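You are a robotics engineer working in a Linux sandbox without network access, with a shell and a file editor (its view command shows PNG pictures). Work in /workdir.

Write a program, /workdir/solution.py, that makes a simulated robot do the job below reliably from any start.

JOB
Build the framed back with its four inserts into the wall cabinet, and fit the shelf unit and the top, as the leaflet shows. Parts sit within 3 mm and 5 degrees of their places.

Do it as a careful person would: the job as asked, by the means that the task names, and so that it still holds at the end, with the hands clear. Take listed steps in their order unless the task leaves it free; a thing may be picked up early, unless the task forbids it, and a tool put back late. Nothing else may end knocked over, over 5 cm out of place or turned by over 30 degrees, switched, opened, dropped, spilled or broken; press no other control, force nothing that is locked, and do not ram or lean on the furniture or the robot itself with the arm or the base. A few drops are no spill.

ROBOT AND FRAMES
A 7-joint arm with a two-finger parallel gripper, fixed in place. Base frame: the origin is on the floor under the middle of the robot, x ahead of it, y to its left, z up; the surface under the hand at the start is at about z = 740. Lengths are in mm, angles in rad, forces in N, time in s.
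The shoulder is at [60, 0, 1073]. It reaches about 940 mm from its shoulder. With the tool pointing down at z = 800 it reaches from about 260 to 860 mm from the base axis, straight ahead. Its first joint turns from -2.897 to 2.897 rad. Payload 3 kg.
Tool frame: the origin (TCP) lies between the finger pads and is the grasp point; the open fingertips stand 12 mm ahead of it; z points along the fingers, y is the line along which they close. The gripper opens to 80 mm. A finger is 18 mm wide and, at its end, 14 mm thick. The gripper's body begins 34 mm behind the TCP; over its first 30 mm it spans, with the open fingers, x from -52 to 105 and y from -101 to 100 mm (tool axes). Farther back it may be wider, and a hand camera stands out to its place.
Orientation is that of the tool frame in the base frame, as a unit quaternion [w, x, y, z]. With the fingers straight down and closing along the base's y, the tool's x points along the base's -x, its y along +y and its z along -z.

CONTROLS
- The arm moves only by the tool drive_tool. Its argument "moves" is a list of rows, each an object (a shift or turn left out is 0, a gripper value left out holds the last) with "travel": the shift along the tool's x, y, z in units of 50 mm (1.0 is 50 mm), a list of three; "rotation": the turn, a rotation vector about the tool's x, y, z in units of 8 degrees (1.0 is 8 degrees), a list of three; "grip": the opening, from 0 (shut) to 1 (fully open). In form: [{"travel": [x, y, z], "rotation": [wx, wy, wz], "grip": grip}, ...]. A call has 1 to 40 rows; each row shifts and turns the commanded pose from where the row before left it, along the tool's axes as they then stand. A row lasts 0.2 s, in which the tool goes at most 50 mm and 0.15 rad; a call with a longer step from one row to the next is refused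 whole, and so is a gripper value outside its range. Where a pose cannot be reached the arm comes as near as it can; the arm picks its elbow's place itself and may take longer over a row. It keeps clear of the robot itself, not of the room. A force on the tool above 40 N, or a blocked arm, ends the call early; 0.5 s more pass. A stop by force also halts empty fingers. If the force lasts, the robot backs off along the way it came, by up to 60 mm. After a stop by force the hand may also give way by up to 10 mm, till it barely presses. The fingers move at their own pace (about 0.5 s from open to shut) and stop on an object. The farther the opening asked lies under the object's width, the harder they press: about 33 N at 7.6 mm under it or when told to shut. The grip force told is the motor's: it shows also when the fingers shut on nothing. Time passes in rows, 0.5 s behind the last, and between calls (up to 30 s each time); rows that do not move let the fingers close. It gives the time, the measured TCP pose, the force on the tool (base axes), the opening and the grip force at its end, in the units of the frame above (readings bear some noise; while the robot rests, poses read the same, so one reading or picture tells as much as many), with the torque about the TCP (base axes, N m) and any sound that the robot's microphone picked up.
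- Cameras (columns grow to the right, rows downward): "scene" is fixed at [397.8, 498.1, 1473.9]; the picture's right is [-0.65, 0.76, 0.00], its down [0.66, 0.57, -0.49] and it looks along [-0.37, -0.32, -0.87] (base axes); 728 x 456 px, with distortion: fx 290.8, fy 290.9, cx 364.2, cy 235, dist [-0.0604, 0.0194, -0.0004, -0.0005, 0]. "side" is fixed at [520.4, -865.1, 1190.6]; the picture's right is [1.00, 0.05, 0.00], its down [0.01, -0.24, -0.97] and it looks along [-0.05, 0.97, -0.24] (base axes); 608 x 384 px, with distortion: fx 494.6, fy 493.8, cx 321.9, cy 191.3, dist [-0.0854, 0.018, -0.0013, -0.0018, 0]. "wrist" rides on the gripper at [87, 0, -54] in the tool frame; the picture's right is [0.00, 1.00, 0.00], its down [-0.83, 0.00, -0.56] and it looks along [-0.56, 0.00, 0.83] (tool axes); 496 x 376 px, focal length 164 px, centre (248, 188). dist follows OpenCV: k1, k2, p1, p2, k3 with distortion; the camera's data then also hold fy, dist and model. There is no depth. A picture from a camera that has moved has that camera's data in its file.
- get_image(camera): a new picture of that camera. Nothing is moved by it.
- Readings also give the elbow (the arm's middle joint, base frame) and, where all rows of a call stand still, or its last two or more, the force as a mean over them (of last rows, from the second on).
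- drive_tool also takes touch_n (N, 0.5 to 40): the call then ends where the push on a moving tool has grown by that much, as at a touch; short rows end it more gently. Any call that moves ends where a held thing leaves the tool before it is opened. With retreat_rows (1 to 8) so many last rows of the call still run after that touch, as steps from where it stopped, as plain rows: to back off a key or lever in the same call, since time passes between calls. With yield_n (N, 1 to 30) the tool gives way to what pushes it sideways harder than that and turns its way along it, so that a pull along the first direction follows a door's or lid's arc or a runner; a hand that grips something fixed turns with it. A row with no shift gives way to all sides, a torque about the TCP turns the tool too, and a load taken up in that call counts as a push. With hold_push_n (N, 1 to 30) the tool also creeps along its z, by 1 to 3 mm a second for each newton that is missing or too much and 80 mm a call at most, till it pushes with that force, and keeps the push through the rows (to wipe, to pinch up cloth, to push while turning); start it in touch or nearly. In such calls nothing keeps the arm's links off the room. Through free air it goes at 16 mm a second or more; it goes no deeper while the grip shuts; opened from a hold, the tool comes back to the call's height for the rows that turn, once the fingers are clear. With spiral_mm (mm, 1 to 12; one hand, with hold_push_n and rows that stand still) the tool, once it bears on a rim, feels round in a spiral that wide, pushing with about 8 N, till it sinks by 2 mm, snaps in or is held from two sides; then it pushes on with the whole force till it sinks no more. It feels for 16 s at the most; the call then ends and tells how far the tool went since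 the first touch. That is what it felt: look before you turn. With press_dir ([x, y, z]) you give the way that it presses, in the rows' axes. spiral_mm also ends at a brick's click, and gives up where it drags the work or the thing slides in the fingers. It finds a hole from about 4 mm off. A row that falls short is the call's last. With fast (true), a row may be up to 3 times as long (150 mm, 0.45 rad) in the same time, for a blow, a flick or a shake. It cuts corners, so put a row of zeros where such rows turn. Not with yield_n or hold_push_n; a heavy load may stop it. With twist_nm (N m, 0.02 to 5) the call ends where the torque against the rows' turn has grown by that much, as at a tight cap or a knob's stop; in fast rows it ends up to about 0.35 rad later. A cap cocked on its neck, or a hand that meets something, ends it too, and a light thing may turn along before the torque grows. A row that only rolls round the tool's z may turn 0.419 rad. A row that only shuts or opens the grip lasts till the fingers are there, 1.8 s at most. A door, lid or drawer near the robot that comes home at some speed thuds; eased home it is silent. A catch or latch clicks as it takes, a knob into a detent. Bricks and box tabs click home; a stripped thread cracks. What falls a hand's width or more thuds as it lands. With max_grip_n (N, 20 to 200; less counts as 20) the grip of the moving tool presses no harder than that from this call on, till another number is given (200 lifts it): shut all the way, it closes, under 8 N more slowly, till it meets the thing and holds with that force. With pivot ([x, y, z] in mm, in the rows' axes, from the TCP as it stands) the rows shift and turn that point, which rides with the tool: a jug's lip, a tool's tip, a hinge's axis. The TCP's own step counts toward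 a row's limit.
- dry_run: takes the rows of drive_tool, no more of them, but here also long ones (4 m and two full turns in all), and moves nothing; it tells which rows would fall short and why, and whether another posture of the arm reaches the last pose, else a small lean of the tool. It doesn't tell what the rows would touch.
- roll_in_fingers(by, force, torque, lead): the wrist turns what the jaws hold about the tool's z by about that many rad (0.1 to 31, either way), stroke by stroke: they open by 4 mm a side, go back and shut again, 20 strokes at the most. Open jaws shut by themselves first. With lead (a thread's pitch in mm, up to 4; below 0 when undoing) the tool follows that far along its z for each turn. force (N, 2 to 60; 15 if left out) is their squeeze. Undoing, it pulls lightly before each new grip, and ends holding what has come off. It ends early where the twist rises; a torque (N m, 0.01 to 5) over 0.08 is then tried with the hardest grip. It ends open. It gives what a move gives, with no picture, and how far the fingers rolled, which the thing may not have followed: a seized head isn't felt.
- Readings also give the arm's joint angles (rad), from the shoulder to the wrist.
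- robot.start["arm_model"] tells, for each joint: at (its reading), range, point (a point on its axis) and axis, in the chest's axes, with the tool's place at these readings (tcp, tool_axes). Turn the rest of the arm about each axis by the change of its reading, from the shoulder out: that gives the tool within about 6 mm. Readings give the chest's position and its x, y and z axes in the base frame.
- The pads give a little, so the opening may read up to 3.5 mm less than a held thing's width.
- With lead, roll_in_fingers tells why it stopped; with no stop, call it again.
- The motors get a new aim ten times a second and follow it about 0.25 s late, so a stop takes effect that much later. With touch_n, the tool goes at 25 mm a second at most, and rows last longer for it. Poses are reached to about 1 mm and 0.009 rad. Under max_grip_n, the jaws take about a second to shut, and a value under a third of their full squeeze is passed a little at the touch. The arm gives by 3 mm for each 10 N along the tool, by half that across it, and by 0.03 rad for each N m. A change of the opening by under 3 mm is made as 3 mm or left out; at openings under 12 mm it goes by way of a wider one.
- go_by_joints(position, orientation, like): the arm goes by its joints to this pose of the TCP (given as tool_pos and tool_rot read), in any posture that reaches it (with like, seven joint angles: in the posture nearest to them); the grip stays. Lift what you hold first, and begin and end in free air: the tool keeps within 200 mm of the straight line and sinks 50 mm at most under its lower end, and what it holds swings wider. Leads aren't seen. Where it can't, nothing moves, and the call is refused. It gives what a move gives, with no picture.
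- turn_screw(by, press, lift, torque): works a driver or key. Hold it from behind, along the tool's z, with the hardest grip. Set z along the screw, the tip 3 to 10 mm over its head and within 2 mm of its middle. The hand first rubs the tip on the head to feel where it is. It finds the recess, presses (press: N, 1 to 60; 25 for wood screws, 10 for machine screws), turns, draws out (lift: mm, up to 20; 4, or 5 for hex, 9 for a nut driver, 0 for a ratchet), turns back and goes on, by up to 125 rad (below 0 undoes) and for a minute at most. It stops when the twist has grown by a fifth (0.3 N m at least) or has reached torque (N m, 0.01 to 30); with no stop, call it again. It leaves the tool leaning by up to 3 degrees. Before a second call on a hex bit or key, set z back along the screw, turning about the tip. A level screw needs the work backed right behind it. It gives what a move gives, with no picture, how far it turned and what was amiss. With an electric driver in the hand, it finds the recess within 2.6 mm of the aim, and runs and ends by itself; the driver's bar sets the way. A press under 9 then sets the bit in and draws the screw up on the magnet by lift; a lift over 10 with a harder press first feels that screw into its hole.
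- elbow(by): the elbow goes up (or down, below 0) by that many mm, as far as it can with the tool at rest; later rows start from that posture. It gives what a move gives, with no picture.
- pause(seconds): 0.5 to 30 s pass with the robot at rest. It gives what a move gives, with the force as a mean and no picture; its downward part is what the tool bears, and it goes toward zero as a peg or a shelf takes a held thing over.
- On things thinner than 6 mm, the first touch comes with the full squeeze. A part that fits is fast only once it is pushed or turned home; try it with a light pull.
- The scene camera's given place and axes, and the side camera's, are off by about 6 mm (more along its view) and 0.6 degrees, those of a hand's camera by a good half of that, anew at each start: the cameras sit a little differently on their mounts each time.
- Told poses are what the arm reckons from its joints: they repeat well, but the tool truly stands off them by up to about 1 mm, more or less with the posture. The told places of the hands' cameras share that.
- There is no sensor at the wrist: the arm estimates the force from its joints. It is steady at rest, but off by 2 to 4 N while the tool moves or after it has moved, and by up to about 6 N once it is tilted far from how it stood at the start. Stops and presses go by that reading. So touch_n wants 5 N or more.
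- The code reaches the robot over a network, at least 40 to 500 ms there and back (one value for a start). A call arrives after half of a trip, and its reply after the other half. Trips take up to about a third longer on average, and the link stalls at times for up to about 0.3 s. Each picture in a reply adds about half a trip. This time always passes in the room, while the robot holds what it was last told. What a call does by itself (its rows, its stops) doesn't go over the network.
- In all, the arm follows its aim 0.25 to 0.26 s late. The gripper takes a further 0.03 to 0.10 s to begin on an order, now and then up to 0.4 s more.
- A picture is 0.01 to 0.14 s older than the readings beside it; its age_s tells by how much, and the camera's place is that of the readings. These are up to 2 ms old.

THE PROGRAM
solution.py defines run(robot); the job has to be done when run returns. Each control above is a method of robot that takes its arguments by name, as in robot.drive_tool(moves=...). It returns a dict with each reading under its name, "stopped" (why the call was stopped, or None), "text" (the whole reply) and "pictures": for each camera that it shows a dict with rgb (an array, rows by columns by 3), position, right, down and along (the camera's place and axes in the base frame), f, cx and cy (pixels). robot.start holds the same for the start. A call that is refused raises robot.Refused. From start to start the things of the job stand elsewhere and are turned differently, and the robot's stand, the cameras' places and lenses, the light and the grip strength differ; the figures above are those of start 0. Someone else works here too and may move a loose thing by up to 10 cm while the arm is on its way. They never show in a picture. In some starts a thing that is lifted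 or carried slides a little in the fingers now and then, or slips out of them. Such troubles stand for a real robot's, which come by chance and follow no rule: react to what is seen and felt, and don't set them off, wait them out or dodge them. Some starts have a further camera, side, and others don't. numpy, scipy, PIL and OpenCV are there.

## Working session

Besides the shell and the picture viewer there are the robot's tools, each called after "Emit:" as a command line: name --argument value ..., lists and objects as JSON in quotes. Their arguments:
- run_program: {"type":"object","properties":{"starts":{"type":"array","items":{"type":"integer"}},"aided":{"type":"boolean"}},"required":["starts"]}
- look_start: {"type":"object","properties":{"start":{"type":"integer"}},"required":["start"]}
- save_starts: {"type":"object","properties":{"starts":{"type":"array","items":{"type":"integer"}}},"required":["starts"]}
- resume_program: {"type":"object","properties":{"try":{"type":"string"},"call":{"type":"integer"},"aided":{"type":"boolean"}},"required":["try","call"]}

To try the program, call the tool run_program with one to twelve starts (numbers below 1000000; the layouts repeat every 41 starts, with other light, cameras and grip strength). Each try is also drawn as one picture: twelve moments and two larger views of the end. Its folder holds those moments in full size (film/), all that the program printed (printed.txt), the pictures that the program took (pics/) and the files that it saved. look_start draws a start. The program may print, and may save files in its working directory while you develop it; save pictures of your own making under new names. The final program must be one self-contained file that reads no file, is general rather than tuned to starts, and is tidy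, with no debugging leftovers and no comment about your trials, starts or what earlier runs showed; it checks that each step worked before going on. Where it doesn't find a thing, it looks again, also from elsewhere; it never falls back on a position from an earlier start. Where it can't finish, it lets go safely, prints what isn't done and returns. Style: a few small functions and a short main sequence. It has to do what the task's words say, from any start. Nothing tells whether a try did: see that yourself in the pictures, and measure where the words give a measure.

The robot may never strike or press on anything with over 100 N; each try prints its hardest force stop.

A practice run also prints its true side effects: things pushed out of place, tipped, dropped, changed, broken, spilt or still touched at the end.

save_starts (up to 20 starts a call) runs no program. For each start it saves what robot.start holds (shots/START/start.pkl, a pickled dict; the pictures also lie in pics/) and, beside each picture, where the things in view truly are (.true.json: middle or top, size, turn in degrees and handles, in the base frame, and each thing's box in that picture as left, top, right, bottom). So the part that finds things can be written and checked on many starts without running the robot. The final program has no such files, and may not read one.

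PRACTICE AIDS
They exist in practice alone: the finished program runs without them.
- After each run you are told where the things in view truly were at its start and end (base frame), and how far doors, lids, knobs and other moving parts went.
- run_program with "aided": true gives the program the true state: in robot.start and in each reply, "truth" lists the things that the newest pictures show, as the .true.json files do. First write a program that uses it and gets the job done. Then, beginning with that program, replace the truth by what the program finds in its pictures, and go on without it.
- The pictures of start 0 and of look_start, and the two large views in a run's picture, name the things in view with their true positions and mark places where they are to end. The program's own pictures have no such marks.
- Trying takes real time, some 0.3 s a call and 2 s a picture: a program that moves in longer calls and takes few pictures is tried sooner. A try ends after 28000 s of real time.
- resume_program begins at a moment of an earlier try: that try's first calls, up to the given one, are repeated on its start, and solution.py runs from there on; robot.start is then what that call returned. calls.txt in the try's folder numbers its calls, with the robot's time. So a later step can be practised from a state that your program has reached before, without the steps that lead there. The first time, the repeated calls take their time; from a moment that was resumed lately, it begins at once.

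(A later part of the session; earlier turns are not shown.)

```bash
cd /workdir && cat src/e_planning.py src/f_handling.py
```

```text
# ---------------------------------------------------------------- planning

# Where the fingers may take a part: the thickness between them, the grip's frame, shifts along it and up from it.
GRIPS = {BOTTOM_RAIL: (12, pose(z=22), (0, 25, 50, 75, 100, 120, 136), (0, 3)),
         MID_RAIL: (12, pose(z=18), (0, 25, 50, 75, 95, 110), (0, 7)),
         TOP_RAIL: (12, pose(z=18), (0, 25, 50, 75, 100, 120, 136), (0, 7)),
         STILE: (12, pose(x=-5, z=143), (0, 7), (0, 6, 13)),
         MUNTIN: (12, pose(z=54), (0,), (0, 6)),
         INSERT: (4, pose(z=46), (0, 15, 30, 45), (0, 12)),
         SHELF: (10, pose(x=-67, z=88, rz=90), (0, 18, 32), (0, 4)),
         TOP: (12, pose(y=-46, z=28), (0, 25, 50, 75, 100), (0, 4))}
Hold = collections.namedtuple("Hold", "cost grasp width lean opening joints seat")


def ajar(width):
    """The opening at which the fingers just clear a part."""
    return max(width + 5, 13)


def standing_grasps(shape):
    width, frame, shifts, rises = GRIPS[shape]
    for x, z, turn, tilt in itertools.product({*shifts, *np.negative(shifts)}, rises, (0, 180), (0, -12, 12, -24, 24, -36, -48)):
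        cost = (x / (25 if shape is TOP else 35)) ** 2 + z / 4 + abs(tilt) / 12
        yield cost, frame @ pose(x, 0, z, rz=turn) @ DOWN @ pose(ry=tilt), width


def lying_grasps(shape, turn):
    """From above, or slanting so that the hand can give the part a quarter turn; the fingertips just clear the ground."""
    for heading in range(0, 360, 90):
        frame = inv(resting(shape, pose(rz=heading) @ turn))
        length, width, height = abs((shape.high - shape.low) @ frame[:3, :3])
        shifts = {0} | {side * (length / 2 - end) for side in (1, -1) for end in (8, 22, 45, 65) if end < length / 2}
        for x, tilt in itertools.product(shifts if width < 72 else (), (0, 20, 42, -48)):
            fingertip = 12 * np.cos(np.radians(tilt)) + 9 * np.sin(np.radians(abs(tilt)))
            z = max(height - 18, fingertip + height / 5)
            yield abs(x) / 40 + abs(tilt) / 20 - 5, frame @ pose(x, 0, z) @ DOWN @ pose(ry=tilt), width


@functools.cache
def grasps(shape, way):
    """Costs, tool poses in its frame and widths for taking a part that lies in one of the ways; the best first."""
    found = lying_grasps(shape, LIES[way]) if way else standing_grasps(shape)
    return sorted(((cost, grasp, width) for cost, grasp, width in found
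                   if gap(Thing(hand(round(ajar(width))), grasp), Thing(shape, np.eye(4))) > 2), key=lambda f: f[0])


def reach(tool, height, opening, scene, limit=np.inf):
    """Cost and posture for coming straight down to a pose from a height; no posture where the cost is over the limit."""
    def tightness(room):
        return max(0, 12 - room) / 3 + max(0, 3 - room) * 3 if room > 0 else np.inf

    base = tightness(hand_room(tool, opening, scene))
    best = (limit - base, None)
    for extra, joints in enumerate(postures(tool) if best[0] > 0 else ()):
        way = [joints]
        while len(way) < 3 and way[-1] is not None:
            way.append(solve(raised(tool, height * len(way) / 2), way[-1]))
        if way[-1] is not None:
            margin = np.minimum(way - JOINT_LOW, JOINT_HIGH - way).min()
            cost = extra + tightness(arm_room(joints, scene) - 3) + max(0, 0.2 - margin) * 20
            best = min(best, (cost, way[-1]), key=lambda b: b[0])
        if best[0] <= extra + 1:
            break
    return (np.inf, None) if best[1] is None else (base + best[0], best[1])


def descent(tool, height, arm, scene):
    """A posture from which the arm can come straight down to a pose."""
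    for things in (scene, []):
        if (joints := reach(tool, height, arm.opening, things)[1]) is not None:
            return joints
    raise Trouble("the place is out of reach")


def take(part, grasp, width, scene, limit):
    """The best way to close on a part with a grasp, or None; on the bench, the hand may be offset or lean sideways."""
    loose, best = not part.carrier and not lie(part.pose), None
    for y, roll in ((0, 0), (1.5, 0), (-1.5, 0), (0, 9), (0, -9), (0, 18), (0, -18))[:7 if loose else 1]:
        lean, opening, extra = pose(y=y, rx=roll), ajar(width) + abs(roll) / 2.2, abs(y) + abs(roll) / 1.5
        if extra < limit:
            cost, joints = reach(part.pose @ grasp @ lean, 90, opening, scene, limit - extra)
            if joints is not None:
                best, limit = Hold(cost + extra, grasp, width, lean, opening, joints, None), cost + extra
    return best


def on_bench(part, scene):
    """Whether at least the middle half of a part is over the bench."""
    points = apply(inv(first(FURNITURE, scene).pose) @ part.pose, (part.shape.points + part.shape.middle) / 2)
    return ((BENCH_TOP.low < points) & (points < BENCH_TOP.high))[:, :2].all()


def spots(part, turn, scene):
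    """Free places on the bench for a part that is turned so, the nearest first."""
    heading = (part.pose @ inv(LIES[lie(part.pose)]))[:, 0]
    here = pose(*part.middle[:2], BENCH, rz=np.degrees(np.arctan2(heading[1], heading[0])))
    room = 12 if lie(part.pose) else min(8, *(gap(part, thing) - 1 for thing in scene))
    steps = (0, 35, -35, 70, -70, 110, -110, 160, -160, 220, -220)
    for x, y, yaw in sorted(itertools.product(steps, steps, (0, 25, -25, 90)), key=lambda m: norm(np.multiply(m, (1, 1, 2)))):
        spot = Thing(part.shape, here @ pose(x, y, rz=yaw) @ resting(part.shape, turn))
        if on_bench(spot, scene) and all(gap(spot, thing, 13) > room for thing in scene):
            yield spot


def vacant(seats, scene):
    return [seat for seat in seats if all(norm(t.middle - seat.middle) > 35 for t in riders(seat.carrier, scene))]


def stands(part, scene):
    """Seats in a rack or on the bench in which a quarter turn stands a fallen part upright, or at least on end."""
    shape, way = part.shape, lie(part.pose)
    on_end = way == 1 or (way > 3 and shape not in POSTS)
    turns = LIES[2:4] if on_end else LIES[:1 + (shape in REVERSIBLE)]
    if shape in FLAT or (shape is MID_RAIL and on_end):
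        rack = first(POST_RACK if shape in POSTS else INSERT_RACK, scene)
        sockets = [Thing(kind, place, rack) for kind, place in CONTENTS[rack.shape] if kind in (shape, INSERT)]
        return [Thing(shape, raised(socket.place, 6 * (shape is MID_RAIL)) @ resting(shape, turn), rack)
                for socket in vacant(sockets, scene) for turn in turns]
    return [spot for turn in turns for spot in itertools.islice(spots(part, turn, scene), 0, 40, 5)]


def choose_hold(part, seats, scene, limit):
    """The hold that best suits both where a part is and one of its seats, or None; a fallen part's seats are its stands."""
    best, turns = None, (0, 180)[:1 + (part.shape in SYMMETRIC)]
    seats = [Thing(seat.shape, seat.place @ pose(rz=turn), seat.carrier)
             for seat in (stands(part, scene) if lie(part.pose) else seats) for turn in turns]
    for cost, grasp, width in grasps(part.shape, lie(part.pose)):
        goals = [(seat, goal) for seat in seats if (goal := seat.pose @ grasp)[2, 2] < -0.6]
        hold = cost < limit and goals and take(part, grasp, width, scene, limit - cost)
        for seat, goal in goals if hold else ():
            blind = seat.carrier and ((seat.place @ grasp)[0, 0] * seat.place[0, 3] > 20 or goal[2, 0] > 0.6)
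            total = cost + hold.cost + 8 * bool(blind) + 6 * bool(hold.lean[1, 2])
            height = 225 - seat.place[2, 3] if seat.carrier is scene[0] else 70
            if total < limit and (total := total + reach(goal, height, ajar(width), scene, limit - total)[0]) < limit:
                best, limit = hold._replace(cost=total, seat=seat), total
    return best


def passable(part, hold, spot, height, scene):
    """Whether a held part can go straight to a spot at a height over the bench, and be let go there."""
    start, goal, joints = part.pose @ hold.grasp @ hold.lean, spot.pose @ hold.grasp, hold.joints
    room = min(5, *(gap(part, thing) - 1 for thing in scene))
    for tool in between(raised(start, height), raised(goal, height), 15, 6) + [goal, raised(goal, 80)]:
        joints, load = solve(tool, joints), Thing(part.shape, tool @ inv(hold.grasp))
        if (joints is None or arm_room(joints, scene) < 5 or hand_room(tool, hold.opening, scene) < 1
                or any(gap(load, thing, 6) < room for thing in scene)):
            return False
    return True


def choose_shift(part, seats, scene, later):
    """How to shift a part, or a rail beside it, such that it can be taken to its seat in a later scene; or None."""
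    later = without(part, later)
    for thing in [part] + [t for t in later if t.shape in RAILS and not t.carrier and gap(part, t) < 25]:
        way, others = lie(thing.pose), without(thing, scene)
        holds = [hold._replace(cost=hold.cost + cost / 4) for cost, grasp, width in grasps(thing.shape, way)
                 if (hold := take(thing, grasp, width, others, 28))]
        holds.sort(key=lambda hold: hold.cost)
        for spot in spots(thing, LIES[way], others) if holds else ():
            moved, rest = (spot, later) if thing is part else (part, without(thing, later) + [spot])
            for height, hold in itertools.product((0.5, 50, 130), holds[:12]) if choose_hold(moved, seats, rest, 12) else ():
                balanced = thing.shape is not TOP or abs(hold.grasp[0, 3]) < 60
                if (height < 1 or balanced) and passable(thing, hold, spot, height, others):
                    return thing, hold, spot, height
    return None


def choose_stroke(part, scene):
    """Where the shut fingers can press on a part, and the level stroke that takes it farthest into the open; or None."""
    points, best = apply(part.pose, part.shape.points), (0, None)
    rooms = [min(gap(part, thing), 2) - 2.5 for thing in scene]
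    length = part.pose[:3, np.argmax(part.shape.high - part.shape.low)] * part.shape.radius
    for angle in range(0, 360, 30):
        stroke = pose(rz=angle)[:3, 0] * 75
        way = [Thing(part.shape, pose(*stroke * share) @ part.pose) for share in (0.1, 0.25, 0.5, 0.75, 1)]
        if not on_bench(way[-1], scene) or any(gap(moved, thing, 2) < room for moved in way for thing, room in zip(scene, rooms)):
            continue
        freedom = min(gap(way[-1], thing, 70) for thing in scene) + 30
        for share, heading in itertools.product((0, 0.35, -0.35, 0.7, -0.7), range(0, 360, 45)):
            point = part.middle + share * length
            top = points[norm((points - point)[:, :2], axis=1) < 38, 2].max()
            start, merit = pose(*point[:2], top + 12, rz=heading) @ DOWN, freedom - 20 * abs(share)
            if merit > best[0] and all(reach(pose(*stroke * k) @ start, 60, 0, scene, 8)[1] is not None for k in (0, 0.5, 1)):
                best = merit, (start, stroke)
    return best[1]


def choose_part(shape, seats, scene):
    """The loose part of a shape to go next and its hold, if it has a good one: a fallen one, or else the farthest."""
    parts = [t for t in scene if t.shape is shape and t.carrier is not scene[0]]
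    parts.sort(key=lambda t: (not lie(t.pose), -norm(t.middle - SHOULDER)))
    for limit, part in itertools.product((15, 28) if shape in FLAT else (15,), parts):
        if hold := choose_hold(part, seats, without(part, scene), limit):
            return part, hold
    return parts[0], None


def overhead(joints, height):
    """The posture with the tool turned about the same way, but at a height and well within reach."""
    tool = link_poses(joints)[-1]
    radius = np.clip(norm((tool[:3, 3] - SHOULDER)[:2]), 380, 540)
    tool[:3, 3] = viewpoint(bearing(tool[:3, 3]), radius, height)[:3, 3]
    return next((q for turn in (0, 25, -25, 50, -50) if (q := solve(tool @ pose(rz=turn), joints)) is not None), joints)


def room_along(arm, postures, scene):
    """How near arm, hand and load come to anything while they swing through some postures."""
    steps = [q for a, b in zip(postures, postures[1:]) for q in np.linspace(a, b, int(abs(b - a).max() / 0.06) + 1)]
    return min(min(arm_room(q, scene), hand_room(link_poses(q)[-1], arm.opening, scene, arm.load)) for q in steps)


def in_the_open(arm, joints, height, scene):
    """The posture raised straight up till it has room all round and is at least so high, as far as the arm reaches."""
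    while link_poses(joints)[-1][2, 3] < BENCH + height or room_along(arm, [joints] * 2, scene) < 30:
        if (higher := solve(raised(link_poses(joints)[-1], 20), joints)) is None:
            break
        joints = higher
    return joints


def travel(arm, goal, scene):
    """Go to a posture: straight up out of a narrow place, by the joints through free air, and straight down."""
    room, route = 12, None
    for low, high in ((0, 460), (300, 460), (480, 560)):
        start, end = (in_the_open(arm, joints, low, scene) for joints in (arm.joints, goal))
        for stops in ([], [end], [start], [start, end]):
            way = [start, *(overhead(stop, high) for stop in stops), end]
            if room < 26 and (here := room_along(arm, way, scene)) > room:
                room, route = here, way
    print("   travel", round(room), route and len(route), route and [round((link_poses(a)[-1] - link_poses(b)[-1])[2, 3]) for a, b in ((route[0], arm.joints), (route[-1], goal))])
    if not route or (route[0] is not arm.joints and arm.slide(link_poses(route[0])[-1], step=20)):
        raise Unreachable("the arm finds no free way")
    for joints in route[1:]:
        arm.swing(joints)
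    if route[-1] is not goal and arm.slide(link_poses(goal)[-1], step=20, touch_n=15):
        raise Unreachable("the hand meets something on its way down")


# ---------------------------------------------------------------- picking up

def steer(arm, target, **options):
    """Bring the load, or else the tool, to a pose, making good what the moves before missed by."""
    held = arm.load.place if arm.load else np.eye(4)
    tool = pose(*arm.lag) @ target @ inv(held)
    stopped = arm.slide(tool, step=np.clip(norm((tool - arm.aim)[:3, 3]) / 4, 1.5, 6), **options)
    if not stopped:
        arm.lag = (arm.lag + 0.6 * (target - arm.pose @ held)[:3, 3]).clip(-1, 1) * (1, 1, 0)
    return stopped


def sight(part, views, scene, sigma):
    """Fit a part that waits. One in a rack is seen edge-on, so the rack and its neighbours tell where it is."""
    if part.carrier:
        fit(part.carrier, views, scene, np.multiply(sigma, 0.6), carried=riders(part.carrier, scene))
        return fit(Thing(part.shape, part.pose), views, without(part, scene), (0.2, 0.5, 0.2, 0.5, 0.1, 0.3))
    return fit(part, views, scene, sigma)


def look_at(arm, point, heading, scene):
    """A close view of a point from one side, as a list that is empty if the hand has no room there."""
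    for height in (100, 170, 250):
        if (joints := reach(pose(*point, rz=heading) @ pose(-70, 0, height) @ DOWN, 0, arm.opening, scene, 3)[1]) is not None:
            with contextlib.suppress(Unreachable):
                travel(arm, joints, scene)
                return [arm.look()]
    return []


def side_view(arm, rail, scene):
    """A view across a rail, which shows both its ends."""
    across = np.degrees(np.arctan2(rail.pose[1, 0], rail.pose[0, 0])) + 90
    across += 180 * (np.cos(np.radians(across - bearing(rail.middle))) < 0)
    return look_at(arm, rail.middle, across, scene) or look_at(arm, rail.middle, across + 180, scene)


def falls(thing, views, scene, radius):
    """Guesses at where a thing is now: by its outline as it stands or lies level, and by its silhouette as it lies anyhow."""
    shape, silhouettes = thing.shape, Silhouettes(thing.shape, views, without(thing, scene))
    rests = [] if shape in FLAT else [pose(z=BENCH)]
    rests += [raised(resting(shape, LIES[4]), BENCH + z) for z in (0, 14) if shape in (*RAILS, *FLAT)]
    places = [place for rest in rests for _, place in candidates(shape, rest, views, thing.middle, radius)]
    return [(silhouettes.likeness(place), place) for place in places + silhouettes.search(thing.middle, radius)]


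def find_again(arm, thing, scene):
    """Look for a thing around the place where it was, and then from farther off; one that has fallen is measured closely."""
    azimuth, radius, views = bearing(thing.middle), min(norm((thing.middle - SHOULDER)[:2]), 660), []
    home = Thing(thing.shape, thing.place, thing.carrier)
    for turn, height, search in ((0, 320, 220), (20, 400, 350), (45, 400, 700)):
        for side in (-1, 0, 1):
            for joints in itertools.islice(postures(viewpoint(azimuth - side * turn, radius, height, 70 * side)), 1):
                with contextlib.suppress(Unreachable):
                    travel(arm, joints, scene)
                    views.append(arm.look())
                    views[-1].free &= ~views[-1].cover([arm.load] if arm.load else [], 3)
        if sight(thing, views, scene, RESTING) > 0.7:
            return
        if locate(thing, falls(thing, views, scene, search), views, scene, 1.05):
            print("! found again", thing.name, offset(home.pose, thing.pose), thing.pose[2, :3])
            if not lie(thing.pose) and thing.shape not in FLAT:
                return
            close = [view for heading in (0, 90, 180, 270) for view in look_at(arm, thing.middle, azimuth + heading, scene)]
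            if locate(thing, [(0.55, thing.pose)], views[-3:] + close, scene, 1.1):
                print("! measured", thing.name, offset(home.pose, thing.pose), thing.pose[2, :3])
                thing.carrier, thing.pose = None if lie(thing.pose) else home.carrier, thing.pose
                return
            thing.place, thing.carrier = home.place, home.carrier
    raise Trouble(f"the {thing.name} is not found")


def strayed(view, scene):
    """The things that stand free on the bench and are not where this view should show them."""
    shown = [t for t in scene if t.shape in (CARCASS, TOP, SHELF, *RAILS) and not t.carrier and in_sight(t, view, scene)]
    scores = [fit(Thing(t.shape, t.pose), [view], without(t, scene), (1.5, 1.5, 0.7, 0.15, 0.15, 0.5)) for t in shown]
    print("   watch", [(t.name, round(float(s), 2)) for t, s in zip(shown, scores)])
    return [t for t, score in zip(shown, scores) if score < 0.3]


def seize(arm, part, hold, scene):
    """Close the fingers on a part and return True, or else find anew what was not in its place."""
    arm.grip(hold.opening)
    views = side_view(arm, part, scene) if part.shape in RAILS and not part.carrier else []
    travel(arm, hold.joints, scene)
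    arm.lag[:] = 0
    views.append(arm.look())
    before = part.pose
    score, lost = sight(part, views, scene, RESTING), strayed(views[-1], scene)
    print("   far fit %.2f" % score, offset(before, part.pose))
    if score > 0.5 and not lost and not arm.slide(raised(part.pose @ hold.grasp @ hold.lean, 40), step=10, touch_n=15):
        views.append(arm.look())
        before = part.pose
        sight(part, views, scene, (1, 1, 0.7, 0.15, 0.15, 0.5))
        score = fit(Thing(part.shape, part.pose), views[-1:], without(part, scene), (0.3, 0.5, 0.3, 0.3, 0.1, 0.3))
        print("   near fit %.2f" % score, offset(before, part.pose))
        if score > 0.3 and not steer(arm, part.pose @ hold.grasp @ hold.lean, touch_n=15):
            arm.grip(0)
            missed = offset(part.pose @ hold.grasp @ hold.lean, arm.pose)
            print("   gripped", arm.opening, missed)
            if -2.5 < arm.opening - hold.width < 2.5 + 12 * abs(hold.lean[1, 2]):
                arm.load, arm.home = part, Thing(part.shape, part.place, part.carrier)
                part.place, part.carrier = inv(hold.grasp @ pose(missed[0], 0, missed[2], ry=missed[4])), arm
                scene.remove(part)
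                return True
            arm.grip(hold.opening)
    arm.slide(link_poses(hold.joints)[-1])
    for thing in lost or [part]:
        find_again(arm, thing, scene)
    return False


def release(arm, seat, scene):
    """Open the fingers and draw them off upward, leaving the load in a seat."""
    part, arm.load = arm.load, None
    arm.grip(ajar(arm.opening))
    part.place, part.carrier = seat.place, seat.carrier
    scene.append(part)
    arm.slide(raised(arm.pose, 30), step=10)
    arm.slide(raised(arm.aim, 50))


def shift(arm, plan, scene):
    """Drag or carry a part to another spot on the bench; returns whether the hand got hold of it."""
    part, hold, spot, height = plan
    print("   shift", part.name, round(hold.cost, 1), offset(DOWN, hold.grasp), offset(np.eye(4), hold.lean), offset(part.pose, spot.pose), height)
    if not seize(arm, part, hold, scene):
        return False
    goal = raised(spot.pose, np.clip(part.middle[2] - spot.middle[2], -1, 1)) @ inv(part.place)
    arm.slide(raised(arm.aim, height), step=10)
    arm.slide(raised(goal, height), raised(goal, -1 * (height > 1)), step=6, touch_n=12)
    release(arm, Thing(part.shape, part.pose), scene)
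    return True


def rake(arm, part, scene):
    """Draw a part that the fingers cannot get round into the open, by pressing on it."""
    before = part.pose
    find_again(arm, part, scene)
    if norm(offset(before, part.pose)) > 8:
        return
    if not (plan := choose_stroke(part, without(part, scene))):
        raise Trouble(f"the hand cannot get at the {part.name}")
    start, stroke = plan
    print("! rake", part.name, start[:3, 3], stroke)
    arm.grip(0)
    travel(arm, descent(raised(start, 10), 50, arm, scene), scene)
    arm.slide(raised(start, 3), step=10, touch_n=8)
    arm.slide(*[arm.aim] * 10, pose(*stroke) @ arm.aim, step=3, hold_push_n=8)
    arm.slide(raised(arm.aim, 80), step=20)
    part.place, part.carrier = pose(*stroke / 2) @ part.pose, None
    find_again(arm, part, scene)


def fetch(arm, shape, seats, scene):
    """Pick up a part of a shape, after shifting it if it lies badly; returns the seat that the hold suits."""
    for _ in range(6):
        part, hold = choose_part(shape, seats, scene)
        if not hold and not part.carrier and (plan := choose_shift(part, seats, scene, scene)):
            shift(arm, plan, scene)
            continue
        hold = hold or choose_hold(part, seats, without(part, scene), 28)
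        if not hold:
            rake(arm, part, scene)
            continue
        print("   hold", part.name, round(hold.cost, 1), offset(DOWN, hold.grasp), offset(np.eye(4), hold.lean))
        if seize(arm, part, hold, scene):
            if arm.slide(raised(arm.aim, 30), step=10, touch_n=20):
                print("! stuck")
            arm.slide(raised(arm.aim, 60))
            for thing in (part, arm.home, hold.seat) if lie(hold.seat.pose) == 1 else ():
                thing.place = thing.place @ resting(shape, LIES[1])         # the same either way up
            return hold.seat
    raise Trouble(f"the {NAMES[shape]} cannot be picked up")
```

```bash
cd /workdir && cat src/g_placing.py src/h_main.py; cat dev/use.sh dev/wrapper.py dev/build.sh
```

```text
# ---------------------------------------------------------------- fitting in

BACK = -46                          # the middle plane of the framed back, in the carcass's frame
FRAME = [(BOTTOM_RAIL, [pose(0, BACK, 7)]),
         (STILE, [pose(-132, BACK, 26, rz=180), pose(132, BACK, 26)])]
FILLING = [(MUNTIN, [pose(0, BACK, 26)]),
           (INSERT, [pose(-65.5, BACK, 31), pose(65.5, BACK, 31)]),
           (MID_RAIL, [pose(0, BACK, 95)]),
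           (SHELF, [pose(67, 6.2, 10)]),
           (MUNTIN, [pose(0, BACK, 112)]),
           (INSERT, [pose(-65.5, BACK, 117), pose(65.5, BACK, 117)]),
           (TOP_RAIL, [pose(0, BACK, 181)]),
           (TOP, [pose(0, 0, 205)])]
NUDGES = (0, 0), (0, -0.9), (0, 0.7), (1, -0.4), (-1, -0.4), (0, -1.7), (2.5, 0), (-2.5, 0)


def refit(thing, view, scene, tight, loose, frame=None):
    """Fit a thing that has probably stayed put; the loose fit counts only where it is clearly a better one."""
    moved, others = Thing(thing.shape, thing.pose), without(thing, scene)
    before = thing.pose
    score, moved_score = fit(thing, [view], others, tight, frame), fit(moved, [view], others, loose, frame)
    F = pose(*thing.middle) if frame is None else frame
    print("   fit %s %.2f" % (thing.name, score), offset(F, thing.pose @ inv(before) @ F), "%.2f" % moved_score, offset(F, moved.pose @ inv(before) @ F))
    if moved_score > score + 0.04:
        thing.pose = moved.pose
    return max(score, moved_score)


def edge_on(load):
    """Whether a load is held by its faces, so that the camera lies in its plane."""
    return abs(load.place[1, 1]) > 0.9


def track_load(load, view, scene):
    """Bring the load's place in the hand up to date."""
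    pads = load.pose @ pose(*inv(load.place)[:3, 3])
    if load.shape in FLAT and edge_on(load):
        before = load.place
        score = fit(load, [view], scene, (0.01, 0.5, 0.01, 0.3, 0.01, 0.3), pads)
        print("   held %.2f" % score, offset(before, load.place))
    elif load.shape in RAILS and edge_on(load):
        refit(load, view, scene, (0.01, 0.5, 0.2, 0.3, 0.1, 0.3), (0.01, 0.5, 5, 0.3, 2.5, 0.3), pads)
    else:
        refit(load, view, scene, (0.7, 0.7, 0.7, 0.7, 0.7, 0.3), (1.5, 1.5, 5, 3, 3, 0.5), pose(*pads[:3, 3]))


def observe(arm, seat, scene, *earlier, slide=0, pivot=0):
    """Take a picture and update the load and what its seat is in; a flat load may have slid or pivoted by so much."""
    view, base, screens = arm.look(), seat.carrier, scene + [arm.load]
    if pivot and arm.load.shape in FLAT and edge_on(arm.load):
        arm.load.place = slipped(arm.load, [*earlier, view], scene, slide, pivot)
    track_load(arm.load, view, scene)
    view.as_expected, tight = True, (0.6, 0.6, 0.4, 0.01, 0.01, 0.15)
    if base and not in_cabinet(seat):
        fit(base, [view], screens, tight, carried=riders(base, scene))
    elif base and in_sight(base, view, screens):
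        view.as_expected = refit(base, view, screens, tight, (3, 3, 0.6, 0.01, 0.01, 1)) > 0.35
    return view


def origin(seat):
    """The frame at a seat that has the axes of what the seat is in."""
    return (seat.carrier.pose if seat.carrier else np.eye(4)) @ pose(*seat.place[:3, 3])


def misplaced(part, seat):
    """How far a part is off a seat."""
    return offset(origin(seat), part.pose @ inv(seat.pose) @ origin(seat))


def at(z, x=0, y=0, rx=0, ry=0, rz=0):
    """A point on the way in, as an offset from the seat."""
    return np.array([x, y, z, rx, ry, rz], float)


def in_cabinet(thing):
    return bool(thing.carrier) and thing.carrier.shape is CARCASS


def gate(height, to, x=0, y=0):
    """A leg past a narrow place at a height, with two halts before it for the arm to settle."""
    return [at(z, x, y) for z in (height + 7, height + 4, to)]


def legs(seat):
    """The way into a seat, as lists of points; the first leg only leads to the start."""
    shape, out, stiles = seat.shape, np.sign(seat.place[0, 3]), 181 - seat.place[2, 3]
    if not in_cabinet(seat):
        return [[at(26)], gate(11, -3)]
    if shape in (BOTTOM_RAIL, TOP_RAIL):    # in from behind, one end first
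        return [[at(15, -2, -22, rz=3)], [at(15, -2, -10, rz=3), at(15, 1.5, -10, rz=3), at(15, 1.5, -4), at(15, 0.5, 0.5)],
                [at(14), at(2 + 4 * (shape is TOP_RAIL))], [at(-3)]]
    if shape is STILE:                      # into the groove, then along it to the mortise
        return [[at(26, -3 * out)], gate(11, 7, -3 * out), [at(7, out), at(-3, out / 2)]]
    if shape is MID_RAIL:
        return [[at(106, -2.5, -4.7, -30, 3)], [at(55)], gate(11, -3)]
    if shape is INSERT and stiles > 100:    # into the stile's groove, then outward past the muntin's tenon
        return [[at(167, -2 * out)], gate(150, 145, -2 * out), [at(90, out)] + gate(75, 70, out), [at(59, out)], gate(6, -3)]
    if shape is INSERT:
        return [[at(92, out / 2)], gate(75, 70, out / 2), [at(59, out / 2)], gate(6, -3)]
    if shape is SHELF:
        return [[at(24, -4)], gate(4, -3)]
    return [[at(26)], gate(11 if shape is MUNTIN else 8, -3)]


def waypoint(seat, point):
    """A part's pose at a point of its way in. The back can tip backward, so its parts keep a little to the front."""
    return origin(seat) @ pose(*point + at(0, y=0.15 * (seat.place[1, 3] == BACK))) @ inv(origin(seat)) @ seat.pose


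def height_left(load, seat):
    """How far the highest point of the load's lower side is above its seat."""
    corners = list(itertools.product(*np.c_[load.shape.low, load.shape.high]))
    now, seated = (apply(inv(origin(seat)) @ thing.pose, corners)[:, 2] for thing in (load, seat))
    return (now - seated)[seated < seated.min() + 1].max()


def jiggle(arm, seat):
    """Work the load to and fro under a light push."""
    shifts = [(0, 0), (0, -1.4), (1.8, -0.5), (0, 1), (-1.8, -0.5), (0, -1.4), (0, 0.8), (0, 0)]
    arm.slide(*[pose(*origin(seat)[:3, :3] @ (x, y, -2)) @ arm.aim for x, y in shifts], step=1.5)


def follow(arm, leg, nudge, seat):
    """Take the load along a leg of its way in, up to where it meets something; returns whether it felt resistance."""
    for point in leg:
        for attempt in range(2):
            stopped = steer(arm, waypoint(seat, point + nudge), touch_n=8)
            off = misplaced(arm.load, seat)
            print("   at", point + nudge, off, "STOP" if stopped else "")
            if not stopped or off[2] < point[2] + 2:
                break
            if off[2] < 1.3 or off[2] > 13 or attempt:
                return True
            jiggle(arm, seat)
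    return off[2] > point[2] + 0.7


def thread(arm, seat, scene):
    """Work the middle rail between the stiles: one end first, and leaning so that its tenons' corners find the grooves."""
    for y in (0, -1.2, 0.8, -2.4):
        for z, x, tilt in ((106, -2.5, 3), (90.3, -2.5, 3), (90.3, 1.3, 3), (84.3, 1.3, 0), (75, 0.3, 0)):
            steer(arm, waypoint(seat, at(z, x, y - 4.7, -30, tilt)), touch_n=6)
        landed = misplaced(arm.load, seat)[2]
        for point in (at(-0.3, 0, -3.2, -30), at(-1.5, 0, -2, -30), at(-6.5, 0, 0.6), at(-8.5, 0, 0.2)):
            steer(arm, waypoint(seat, point + at(landed, 0, y)), touch_n=12)
        observe(arm, seat, scene)
        print("   thread %.1f" % landed, misplaced(arm.load, seat), "left %.1f" % height_left(arm.load, seat))
        if height_left(arm.load, seat) < 76.5:
            return True
        print("   RETRY")
        arm.slide(raised(arm.aim, 25), step=8)
    return False


def approach(arm, seat, start, scene):
    """Bring the load to the start of its way in, measuring it and the carcass as it comes down.

    The top would hide the carcass, so it comes down before it.
    """
    height = max(40, 240 - seat.place[2, 3] - start[2]) if in_cabinet(seat) else 25
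    for _ in range(3):
        joints = descent(waypoint(seat, start) @ inv(arm.load.place), height + 20, arm, scene)
        aside = solve(pose(*130 * scene[0].pose[:3, 1]) @ link_poses(joints)[-1], joints)
        travel(arm, aside if seat.shape is TOP and in_cabinet(seat) and aside is not None else joints, scene)
        view = arm.look()
        arm.slide(raised(arm.aim, -20))
        view = observe(arm, seat, scene, view, slide=26, pivot=12)
        if view.as_expected:
            arm.lag[:] = 0
            arm.slide(*[waypoint(seat, start + at(z)) @ inv(arm.load.place) for z in (height, 0)], step=25, touch_n=10)
            return observe(arm, seat, scene, view, slide=10, pivot=5)
        find_again(arm, scene[0], scene)
    raise Trouble("the carcass is not seen from above")


def insert(arm, seat, scene):
    """Take the load into its seat; where it is held up, back off and try a little to the side. Returns whether it is in."""
    way = legs(seat)
    approach(arm, seat, way[0][0], scene)
    if seat.shape is MID_RAIL and in_cabinet(seat) and not thread(arm, seat, scene):
        return False
    for leg in way[1:]:
        goal = leg[-1][2]
        for nudge in NUDGES:
            resisted = follow(arm, leg, at(0, *nudge), seat)
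            observe(arm, seat, scene, slide=0.5, pivot=7 * (resisted and arm.load.shape is INSERT and goal > 0))
            left = height_left(arm.load, seat)
            print("   end", misplaced(arm.load, seat), "left %.1f" % left)
            if left < max(0, goal) + 2.3:
                break
            print("   RETRY")
            arm.slide(raised(arm.aim, 8))
            ahead = [point for point in leg if point[2] < left]
            leg = gate(left, 0, *ahead[0][:2])[:2] + ahead
        else:
            return False
    return True


def redness(part, view, scene):
    """How red most of a flat part's face is, as far as a view shows it."""
    x, z = np.meshgrid(*[np.linspace(-0.6, 0.6, 8)] * 2)
    y = np.full_like(x, 1.1 * np.sign(apply(inv(part.pose), view.camera[:3, 3])[1]))
    grid = apply(part.pose, part.shape.middle + np.dstack([x, y, z]) * (part.shape.high - part.shape.middle))
    level, weight = view.brightness(grid, red=True)
    seen = (weight.ravel() > 0) & view.unhidden(grid.reshape(-1, 3), scene)
    return np.percentile(level.ravel()[seen], 20) if seen.any() else np.nan


def inspect(arm, part, scene):
    """Look at the cabinet from before or behind, from up to four places; returns whether a part is seen in its seat."""
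    carcass, choices = scene[0], []
    for heading, pitch in itertools.product((-90, -60, -120, 90, 60, 120)[:3 if part.shape is SHELF else 6], (-30, -10)):
        tool = carcass.pose @ pose(part.place[0, 3] / 2, BACK, 270, rz=heading) @ pose(x=-90, ry=pitch) @ DOWN
        cost, joints = reach(tool, 0, arm.opening, scene)
        if joints is not None:
            choices.append((cost + (pitch + 30) / 5 + abs(abs(heading) - 90) / 15 + abs(joints - arm.joints).max(), joints))
    for _, joints in sorted(choices, key=lambda choice: choice[0])[:4]:
        with contextlib.suppress(Unreachable):
            travel(arm, joints, scene)
            view, known = arm.look(), carcass.pose
            fit(carcass, [view], scene, (3, 3, 1, 0.01, 0.01, 0.7))
            twin = Thing(part.shape, part.pose)
            score = fit(twin, [view], without(part, scene), (0.6, 0.6, 0.6, 0.3, 0.3, 0.2))
            print("   seen %.2f" % score, misplaced(twin, part), offset(known, carcass.pose))
            there = score > 0.33
            if part.shape is INSERT:
                there = redness(part, view, scene) > redness(first(STILE, scene), view, scene) + 0.15
            miss, carcass.pose = norm(twin.middle - part.middle), known
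            if there and miss < 3:
                return True
    return False


def put_back(arm, scene):
    """Come down with the load to where it was taken from, or near there, and let go."""
    arm.slide(raised(arm.aim, max(0, BENCH + 250 - arm.load.pose[2, 3])), step=15)
    home = arm.home
    for seat in itertools.chain([home], () if home.carrier else spots(home, LIES[lie(home.pose)], scene)):
        if reach(seat.pose @ inv(arm.load.place), 90, arm.opening, scene)[1] is not None:
            if not insert(arm, seat, scene):
                arm.slide(raised(arm.aim, -20), step=5, touch_n=8)
            return release(arm, seat, scene)
    raise Trouble(f"there is no place to put the {arm.load.name} down")


def recover(arm, scene):
    """Find the part that has slipped out of the fingers: at its old place or under the hand."""
    part, arm.load = arm.load, None
    print("! dropped", part.name, "at", part.middle, "home", arm.home.middle)
    if norm((part.middle - arm.home.middle)[:2]) < 60:
        part.place, part.carrier = arm.home.place, arm.home.carrier
    else:
        part.place, part.carrier = raised(part.pose, BENCH - part.middle[2]), None
    scene.append(part)
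    arm.slide(raised(arm.pose, 60))
    find_again(arm, part, scene)


def install(arm, shape, seats, scene):
    """Put a part of a shape into one of the seats. A fallen one is stood up first; one that does not go in is taken anew."""
    for _ in range(7):
        try:
            seat = fetch(arm, shape, seats, scene)
            part = arm.load
            if not insert(arm, seat, scene):
                print("! put back")
                put_back(arm, scene)
                continue
            release(arm, seat, scene)
        except Dropped:
            recover(arm, scene)
            continue
        if in_cabinet(seat):
            if inspect(arm, part, scene):
                return
            raise Trouble(f"the {part.name} is not seen in its place")
        print("! stood up", part.name, lie(part.pose))
    raise Trouble(f"the {NAMES[shape]} does not go in")


# ---------------------------------------------------------------- the job

def open_seats(shape, places, scene):
    return vacant([Thing(shape, place, scene[0]) for place in places], scene)


def make_room(arm, steps, scene):
    """Shift in good time the parts that the hand could not get at later."""
    later = list(scene)
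    for seat in [seat for shape, places in steps for seat in open_seats(shape, places, scene)]:
        for _ in range(3):
            part, hold = choose_part(seat.shape, [seat], later)
            plan = not hold and not part.carrier and choose_shift(part, [seat], scene, later)
            try:
                if not plan or shift(arm, plan, scene):
                    break
            except Dropped:
                recover(arm, scene)
        later = without(part, later) + [seat]


def build(arm, steps, scene):
    for shape, places in steps:
        while seats := open_seats(shape, places, scene):
            install(arm, shape, seats, scene)


def give_up(arm, scene, trouble):
    """Put down what the hand holds, lift the hand clear and tell what is left to do."""
    with contextlib.suppress(Trouble, arm.robot.Refused):
        if arm.load:
            put_back(arm, scene)
        arm.slide(raised(arm.pose, 60), step=15)
    left = [NAMES[shape] for shape, places in FRAME + FILLING for _ in (open_seats(shape, places, scene) if scene else places)]
    print(f"Not done, as {trouble}. Still to fit: {', '.join(left) or 'nothing'}.")


def run(robot):
    arm, scene = Arm(robot), []
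    try:
        survey(arm, scene)
        build(arm, FRAME, scene)
        make_room(arm, FILLING, scene)
        build(arm, FILLING, scene)
    except (Trouble, robot.Refused) as trouble:
        give_up(arm, scene, trouble)
#!/bin/sh
# use.sh 'RESUME=...' 'STOP=3' ... : writes the dev solution.py
cd /workdir/dev; ./build.sh; cp wrapper.py ../solution.py; for a in "$@"; do echo "$a" >> ../solution.py; done
import sys; sys.path.insert(0,'/workdir/dev')
import rec, sol, numpy as np, os
RESUME=None      # state file
STOP=99          # number of parts after which to end
DROPS=lambda start: {}   # step -> 'low' or 'swing': practice drops
GYM=None         # start -> [(part name, kind)]: drop and recover parts without building
class Stop(Exception): pass
def main(robot):
    install,survey,fetch,state=sol.install,sol.survey,sol.fetch,[]
    start=int(os.getcwd().split('start')[-1]); drops=DROPS(start); dice=np.random.default_rng(start)
    def logged(arm,shape,seats,scene):
        n=len(sol.riders(scene[0],scene))
        rec.save(robot,arm,scene)
        if n>=(STOP(start) if callable(STOP) else STOP): raise Stop
        print('STEP',n,sol.NAMES[shape]); install(arm,shape,seats,scene)
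    def begin(arm,scene):
        state[:]=arm,scene
        if RESUME: scene[:]=rec.restore(arm,RESUME)[0]; arm.aim=arm.pose
        else: survey(arm,scene)
    def clumsy(arm,shape,seats,scene):
        seat=fetch(arm,shape,seats,scene); kind=drops.pop(len(sol.riders(scene[0],scene)),None)
        if GYM:
            if not only: only.append(arm.load)
            elif sol.in_cabinet(seat): sol.put_back(arm,scene); raise Stop
        if kind:
            print('! practice drop',kind)
            if kind=='low': arm.slide(sol.pose(*arm.aim[:3,0]*dice.uniform(-14,14))@sol.raised(arm.aim,dice.uniform(-30,0))@sol.pose(rx=dice.uniform(-2,2)),step=10)
            else:
                way=(seat.middle-arm.load.middle)*dice.uniform(0.1,0.45); arm.slide(sol.raised(arm.aim,130),step=30)
                arm.slide(sol.pose(way[0],way[1])@sol.raised(arm.aim,0)@sol.pose(rx=dice.uniform(-6,6)),step=30)
            load,arm.load=arm.load,None; arm.grip(40); arm.grip(0); arm.load=load; raise sol.Dropped()
        return seat
    only=[]; choose=sol.choose_part; build=sol.build
    def chosen(shape,seats,scene):
        if not only: return choose(shape,seats,scene)
        p=only[0]; return p,sol.choose_hold(p,seats,sol.without(p,scene),15)
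    def gym(arm,steps,scene):
        for n,(name,kind) in enumerate(GYM(start)):
            shape,places=next(s for s in sol.FRAME+sol.FILLING if sol.NAMES[s[0]].startswith(name)); only.clear(); drops[0]=kind
            rec.save(robot,arm,scene); print('STEP',n,name)
            try: install(arm,shape,sol.open_seats(shape,places,scene),scene)
            except Stop: print('! OK',name)
            except sol.Trouble as t:
                print('! FAIL',name,t); rec.save(robot,arm,scene)
                if arm.load: sol.release(arm,sol.Thing(arm.load.shape,arm.load.pose),scene)
        raise Stop
    if GYM: sol.choose_part,sol.build=chosen,gym
    sol.install,sol.survey,sol.fetch=logged,begin,clumsy
    try: sol.run(robot); rec.save(robot,*state); print('! end')
    except Stop: print('! stopped')
    finally: sol.install,sol.survey,sol.fetch,sol.choose_part,sol.build=install,survey,fetch,choose,build
def run(robot): rec.wrap(main,robot)
#!/bin/sh
cat /workdir/src/[a-z]_*.py > /workdir/dev/sol.py
```

```bash
cd /workdir/dev && cat rp.py dv.py t78.py ed.py brief.sh rec.py
```

```text
"""Replay a run's recorded replies from a saved state up to a call number; returns arm, scene."""
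from top import *
sol.shift=shift
class End(BaseException): pass
class Fake:
    class Refused(Exception): pass
    def __init__(s,run,n0,n1):
        s.L=rec.load('/workdir/runs/'+run); s.n=n0; s.n1=n1
        s.start=next(r for _,_,r in s.L[n0::-1] if not isinstance(r,str) and 'tool_pos' in r)
    def __getattr__(s,name):
        def call(**kw):
            if s.n>=s.n1 or s.n+1>=len(s.L): raise End
            s.n+=1; nm,_,r=s.L[s.n]
            if nm!=name: print('replay diverges at',s.n,nm,name); raise End
            if isinstance(r,str): raise s.Refused(r)
            return r
        return call
def replay(run,n1,drop=None,quiet=True):
    fs=sorted(int(f.split('state')[-1][:-4]) for f in glob.glob(f'/workdir/runs/{run}/state*.pkl'))
    n0=max(n for n in fs[:-1] if n<n1); r=Fake(run,n0,n1); arm=Arm(r); scene=rec.restore(arm,f'/workdir/runs/{run}/state{n0}.pkl')[0]
    fetch0=sol.fetch; todo=[drop] if drop else []
    def clumsy(arm,shape,seats,scene):
        seat=fetch0(arm,shape,seats,scene)
        if todo:
            todo.pop(); load,arm.load=arm.load,None
            for _ in range(3+(drop=='swing')): arm.read(r.drive_tool())
            arm.aim=arm.pose; arm.load=load; raise Dropped()
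        return seat
    sol.fetch=clumsy
    with contextlib.redirect_stdout(io.StringIO() if quiet else sys.stdout):
        try: build(arm,FRAME+FILLING,scene)
        except End: pass
        except Trouble as t: print('trouble',t,file=sys.stderr); arm.tb=t.__traceback__
    sol.fetch=fetch0
    return arm,scene
def frame_of(tb,name):
    while tb:
        if tb.tb_frame.f_code.co_name==name: f=tb.tb_frame.f_locals
        tb=tb.tb_next
    return f
def keep(arm,scene,name,**extra):
    class R: n=0
    cwd=os.getcwd(); os.chdir('/workdir/tmp'); rec.save(R,arm,scene,joints=arm.joints,pose=arm.pose,opening=arm.opening,**extra); os.rename('state0.pkl',name+'.pkl'); os.chdir(cwd)
def back(name):
    a=A_(); sc,ex=rec.restore(a,f'/workdir/tmp/{name}.pkl'); a.__dict__.update(ex); return a,sc
def gym_replay(run,step,n1=10**6,quiet=True):
    """Replay one practice drop of a gym run; returns arm, scene (arm.tb = traceback of a Trouble)."""
    L=open(f'/workdir/runs/{run}/log.txt').read().split('\n'); i=next(i for i,l in enumerate(L) if l.startswith(f'STEP {step} '))
    n0=int(L[i-1].split()[-1]); name=L[i].split(None,2)[2]; kind=next((l.split()[-1] for l in L[i:] if 'practice drop' in l),None)
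    r=Fake(run,n0,n1); arm=Arm(r); scene=rec.restore(arm,f'/workdir/runs/{run}/state{n0}.pkl')[0]; only=[]; f0,c0=sol.fetch,sol.choose_part
    def clumsy(arm,shape,seats,scene):
        seat=f0(arm,shape,seats,scene)
        if not only:
            only.append(arm.load); load,arm.load=arm.load,None
            for _ in range(3+(kind=='swing')): arm.read(r.drive_tool())
            arm.aim=arm.pose; arm.load=load; raise Dropped()
        if in_cabinet(seat): raise End
        return seat
    sol.fetch=clumsy; sol.choose_part=lambda sh,se,sc:(only[0],choose_hold(only[0],se,without(only[0],sc),15)) if only else c0(sh,se,sc)
    shape,places=next(s for s in FRAME+FILLING if NAMES[s[0]].startswith(name))
    with contextlib.redirect_stdout(io.StringIO() if quiet else sys.stdout):
        try: install(arm,shape,open_seats(shape,places,scene),scene)
        except End as t: arm.tb=t.__traceback__
        except Trouble as t: print('trouble',t,file=sys.stderr); arm.tb=t.__traceback__
    sol.fetch,sol.choose_part=f0,c0; arm.part=only[0] if only else None
    return arm,scene
import os; os.environ['OMP_NUM_THREADS']='1'; os.environ['OPENBLAS_NUM_THREADS']='1'
import sys; sys.path.insert(0,'/workdir/dev')
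from sol import *
import sol, time, pickle, glob
from sheet import sheet, V
np.set_printoptions(suppress=True,precision=2,linewidth=170)
def pp(T): return np.r_[T[:3,3],Rotation.from_matrix(T[:3,:3]).as_euler('xyz',degrees=True)]
def draw(v,things,scene=None,z=2,box=None,col=(0,255,0)):
    im=cv2.resize(v.image.clip(0,255).astype('u1'),None,fx=z,fy=z,interpolation=cv2.INTER_CUBIC)
    for t in things:
        if t.pose is None: continue
        u=Edges(v,t,things if scene is None else scene,np.eye(4)).pixels
        for p in u: cv2.circle(im,(int((p[0]+.5)*z*16-8),int((p[1]+.5)*z*16-8)),8,col,-1,cv2.LINE_AA,4)
    return im[:310*z] if box is None else im[box[1]*z:box[3]*z,box[0]*z:box[2]*z]

import rec
def views_of(d,mount=None,idx=False):
    L=rec.load(glob.glob('/workdir/runs/'+d)[0]); out={}; mount=MOUNT.copy() if mount is None else mount
    for n,(name,kw,r) in enumerate(L):
        if isinstance(r,str): continue
        if name=='get_image' and kw['camera']=='wrist': out[n]=View(r['pictures']['wrist'],last['tool_pos'],last['gripper_width'],mount)
        elif 'tool_pos' in r: last=r
    return out if idx else list(out.values())
def step_pics(run,step):
    """call numbers of the pictures in a step"""
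    out=[];on=False
    for l in open(f'/workdir/runs/{run}/log.txt'):
        if l.startswith('STEP'): on=int(l.split()[1])==step
        if on and l.strip().endswith('picture'): out.append(int(l.split()[0][1:]))
    return out
class A_: 
    def __init__(s): s.mount=MOUNT.copy()
def state(run,n=None):
    fs=sorted(glob.glob(f'/workdir/runs/{run}/state*.pkl'),key=lambda f:int(f.split('state')[-1][:-4]))
    if n is not None: fs=[f for f in fs if int(f.split('state')[-1][:-4])<=n]
    a=A_(); sc,ex=rec.restore(a,fs[-1]); return a,sc
def pics(run,step,which=None):
    a,sc=state(run); vs=views_of(run,a.mount,True); ids=step_pics(run,step)
    return [vs[i] for i in (ids if which is None else [ids[k] for k in which])]
from rp import *
from t73 import after_drop
for run in sys.argv[1:]:
    L=open(f'/workdir/runs/{run}/log.txt').read().split('\n')
    for step in range(4):
        ids=after_drop(run,step)
        if not ids: continue
        try: a,sc=gym_replay(run,step,ids[0]-3)
        except Exception as e: print(run,step,'ERR',e); continue
        if a.part not in sc: print(run,step,'not in scene'); continue
        T=[r.get('truth') for n,(nm,kw,r) in enumerate(rec.load('/workdir/runs/'+run)) if n in ids[:7]]
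        keep(a,sc,f'case_{run}_{step}',run=run,ids=ids,truth=T); print(run,step,a.part.name,sc[-1] is a.part,ids[:12])
import re
def sub(f,a,b):
    s=open(f).read(); assert s.count(a)==1,(f,a,s.count(a)); open(f,'w').write(s.replace(a,b))
def func(f,name,new):
    s=open(f).read(); m=re.search(r'^def %s\(.*?(?=^\S|\Z)'%name,s,re.S|re.M); assert m,name
    open(f,'w').write(s[:m.start()]+(new.strip('\n')+'\n\n\n' if new else '')+s[m.end():])
#!/bin/sh
# one line per step
for r in "$@"; do echo "== $r"; awk '
/^STEP/ {if(l)print l; l=$2" "$3}
/^   hold/ {match($0,/[0-9.]+ \[/); l=l" c"substr($0,RSTART,RLENGTH-2)}
/^   shift/ {l=l" SHIFT "$2}
/RETRY/ {l=l" R"h}
/^   end/ {h=$NF}
/STOP/ {split($0,a,"["); split(a[3],b," "); if(b[3]+0>1.3) l=l" s"int(b[3])}
/^   slip/ {if($NF+0>=0.08) {x=$0; gsub(/ +/," ",x); l=l x}}
/^   travel/ {if($2<22) l=l" T"$2}
/^   seen/ {l=l" | "$2}
/^!|^Not done|Traceback|REFUSED/ {x=$0; gsub(/  +/," ",x); l=l" "x}
END {print l}' /workdir/runs/$r/log.txt; done
"""Dev wrapper: records every call and reply."""
import os; os.environ['OMP_NUM_THREADS']='1'
import sys,pickle,time,traceback,numpy as np
np.set_printoptions(suppress=True,precision=2,linewidth=170)
class Rec:
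    def __init__(s,robot):
        s.robot=robot; s.start=robot.start; s.Refused=robot.Refused; s.f=open('calls.pkl','wb'); s.n=0; s.t0=time.time(); s.wait=0
        pickle.dump(('start',{},dict(robot.start)),s.f)
    def __getattr__(s,name):
        def call(**kw):
            t=time.time(); s.n+=1
            try: r=getattr(s.robot,name)(**kw)
            except s.Refused as e:
                pickle.dump((name,kw,str(e)),s.f); print(f'  #{s.n} {name} REFUSED',e); raise
            s.wait+=time.time()-t
            pickle.dump((name,kw,dict(r)),s.f); s.f.flush()
            if name not in('get_image','pause'):
                print(f"""  #{s.n} {name[:5]} t={r.get('clock')} p={r.get('tool_pos')} F={r.get("wrist_force")} T={r.get("torque")} w={r.get('gripper_width')} {(r.get('stopped') or '')[:60]}""")
            elif name=='get_image': print(f'  #{s.n} picture')
            return r
        return call
def wrap(fn,robot):
    out=sys.stdout; sys.stdout=open('log.txt','w',buffering=1); r=Rec(robot)
    try: fn(r)
    except Exception: traceback.print_exc(file=sys.stdout); print(traceback.format_exc()[-300:],file=out)
    print('real %.0f s, waiting %.0f s, %d calls'%(time.time()-r.t0,r.wait,r.n))
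    sys.stdout=out
    print(''.join(l for l in open('log.txt') if l.startswith(('!','real','Not done')))[-600:])
def load(d):
    L=[]
    with open(d+'/calls.pkl','rb') as f:
        while True:
            try: L.append(pickle.load(f))
            except EOFError: return L
def save(robot,arm,scene,**extra):
    """state for resume_program, by call number"""
    idx=lambda c: None if c is None else 'arm' if c is arm else scene.index(c)
    one=lambda t: t and (t.name,t.place,idx(t.carrier))
    pickle.dump(dict(v=2,mount=arm.mount,aim=arm.aim,load=one(arm.load),home=one(arm.home),scene=[one(t) for t in scene],extra=extra),open(f'state{robot.n}.pkl','wb'))
    print('== state',robot.n)
def restore(arm,path):
    import sol
    SH={v:k for k,v in sol.NAMES.items()}
    S=pickle.load(open(path,'rb')); arm.mount[:]=S['mount']; arm.aim=S['aim']
    if 'v' not in S:
        scene=[sol.Thing(SH[n],T) for n,T,d in S['scene']]
        for t,(n,T,d) in zip(scene,S['scene']):
            if d.get('seat') is not None: t.carrier,t.place=scene[0],d['seat']
            elif t.shape in sol.FLAT:
                t.carrier=[r for r in scene if r.shape is (sol.INSERT_RACK if t.shape is sol.INSERT else sol.POST_RACK)][0]; t.pose=T
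                t.place=min((p for s,p in sol.CONTENTS[t.carrier.shape]),key=lambda p:np.linalg.norm((p-t.place)[:3,3]))
        return scene,S['extra']
    scene=[sol.Thing(SH[n],T) for n,T,c in S['scene']]
    car=lambda c: None if c is None else arm if c=='arm' else scene[c]
    for t,(n,T,c) in zip(scene,S['scene']): t.carrier=car(c)
    arm.load,arm.home=[x and sol.Thing(SH[x[0]],x[1],car(x[2])) for x in (S['load'],S['home'])]
    return scene,S['extra']
```

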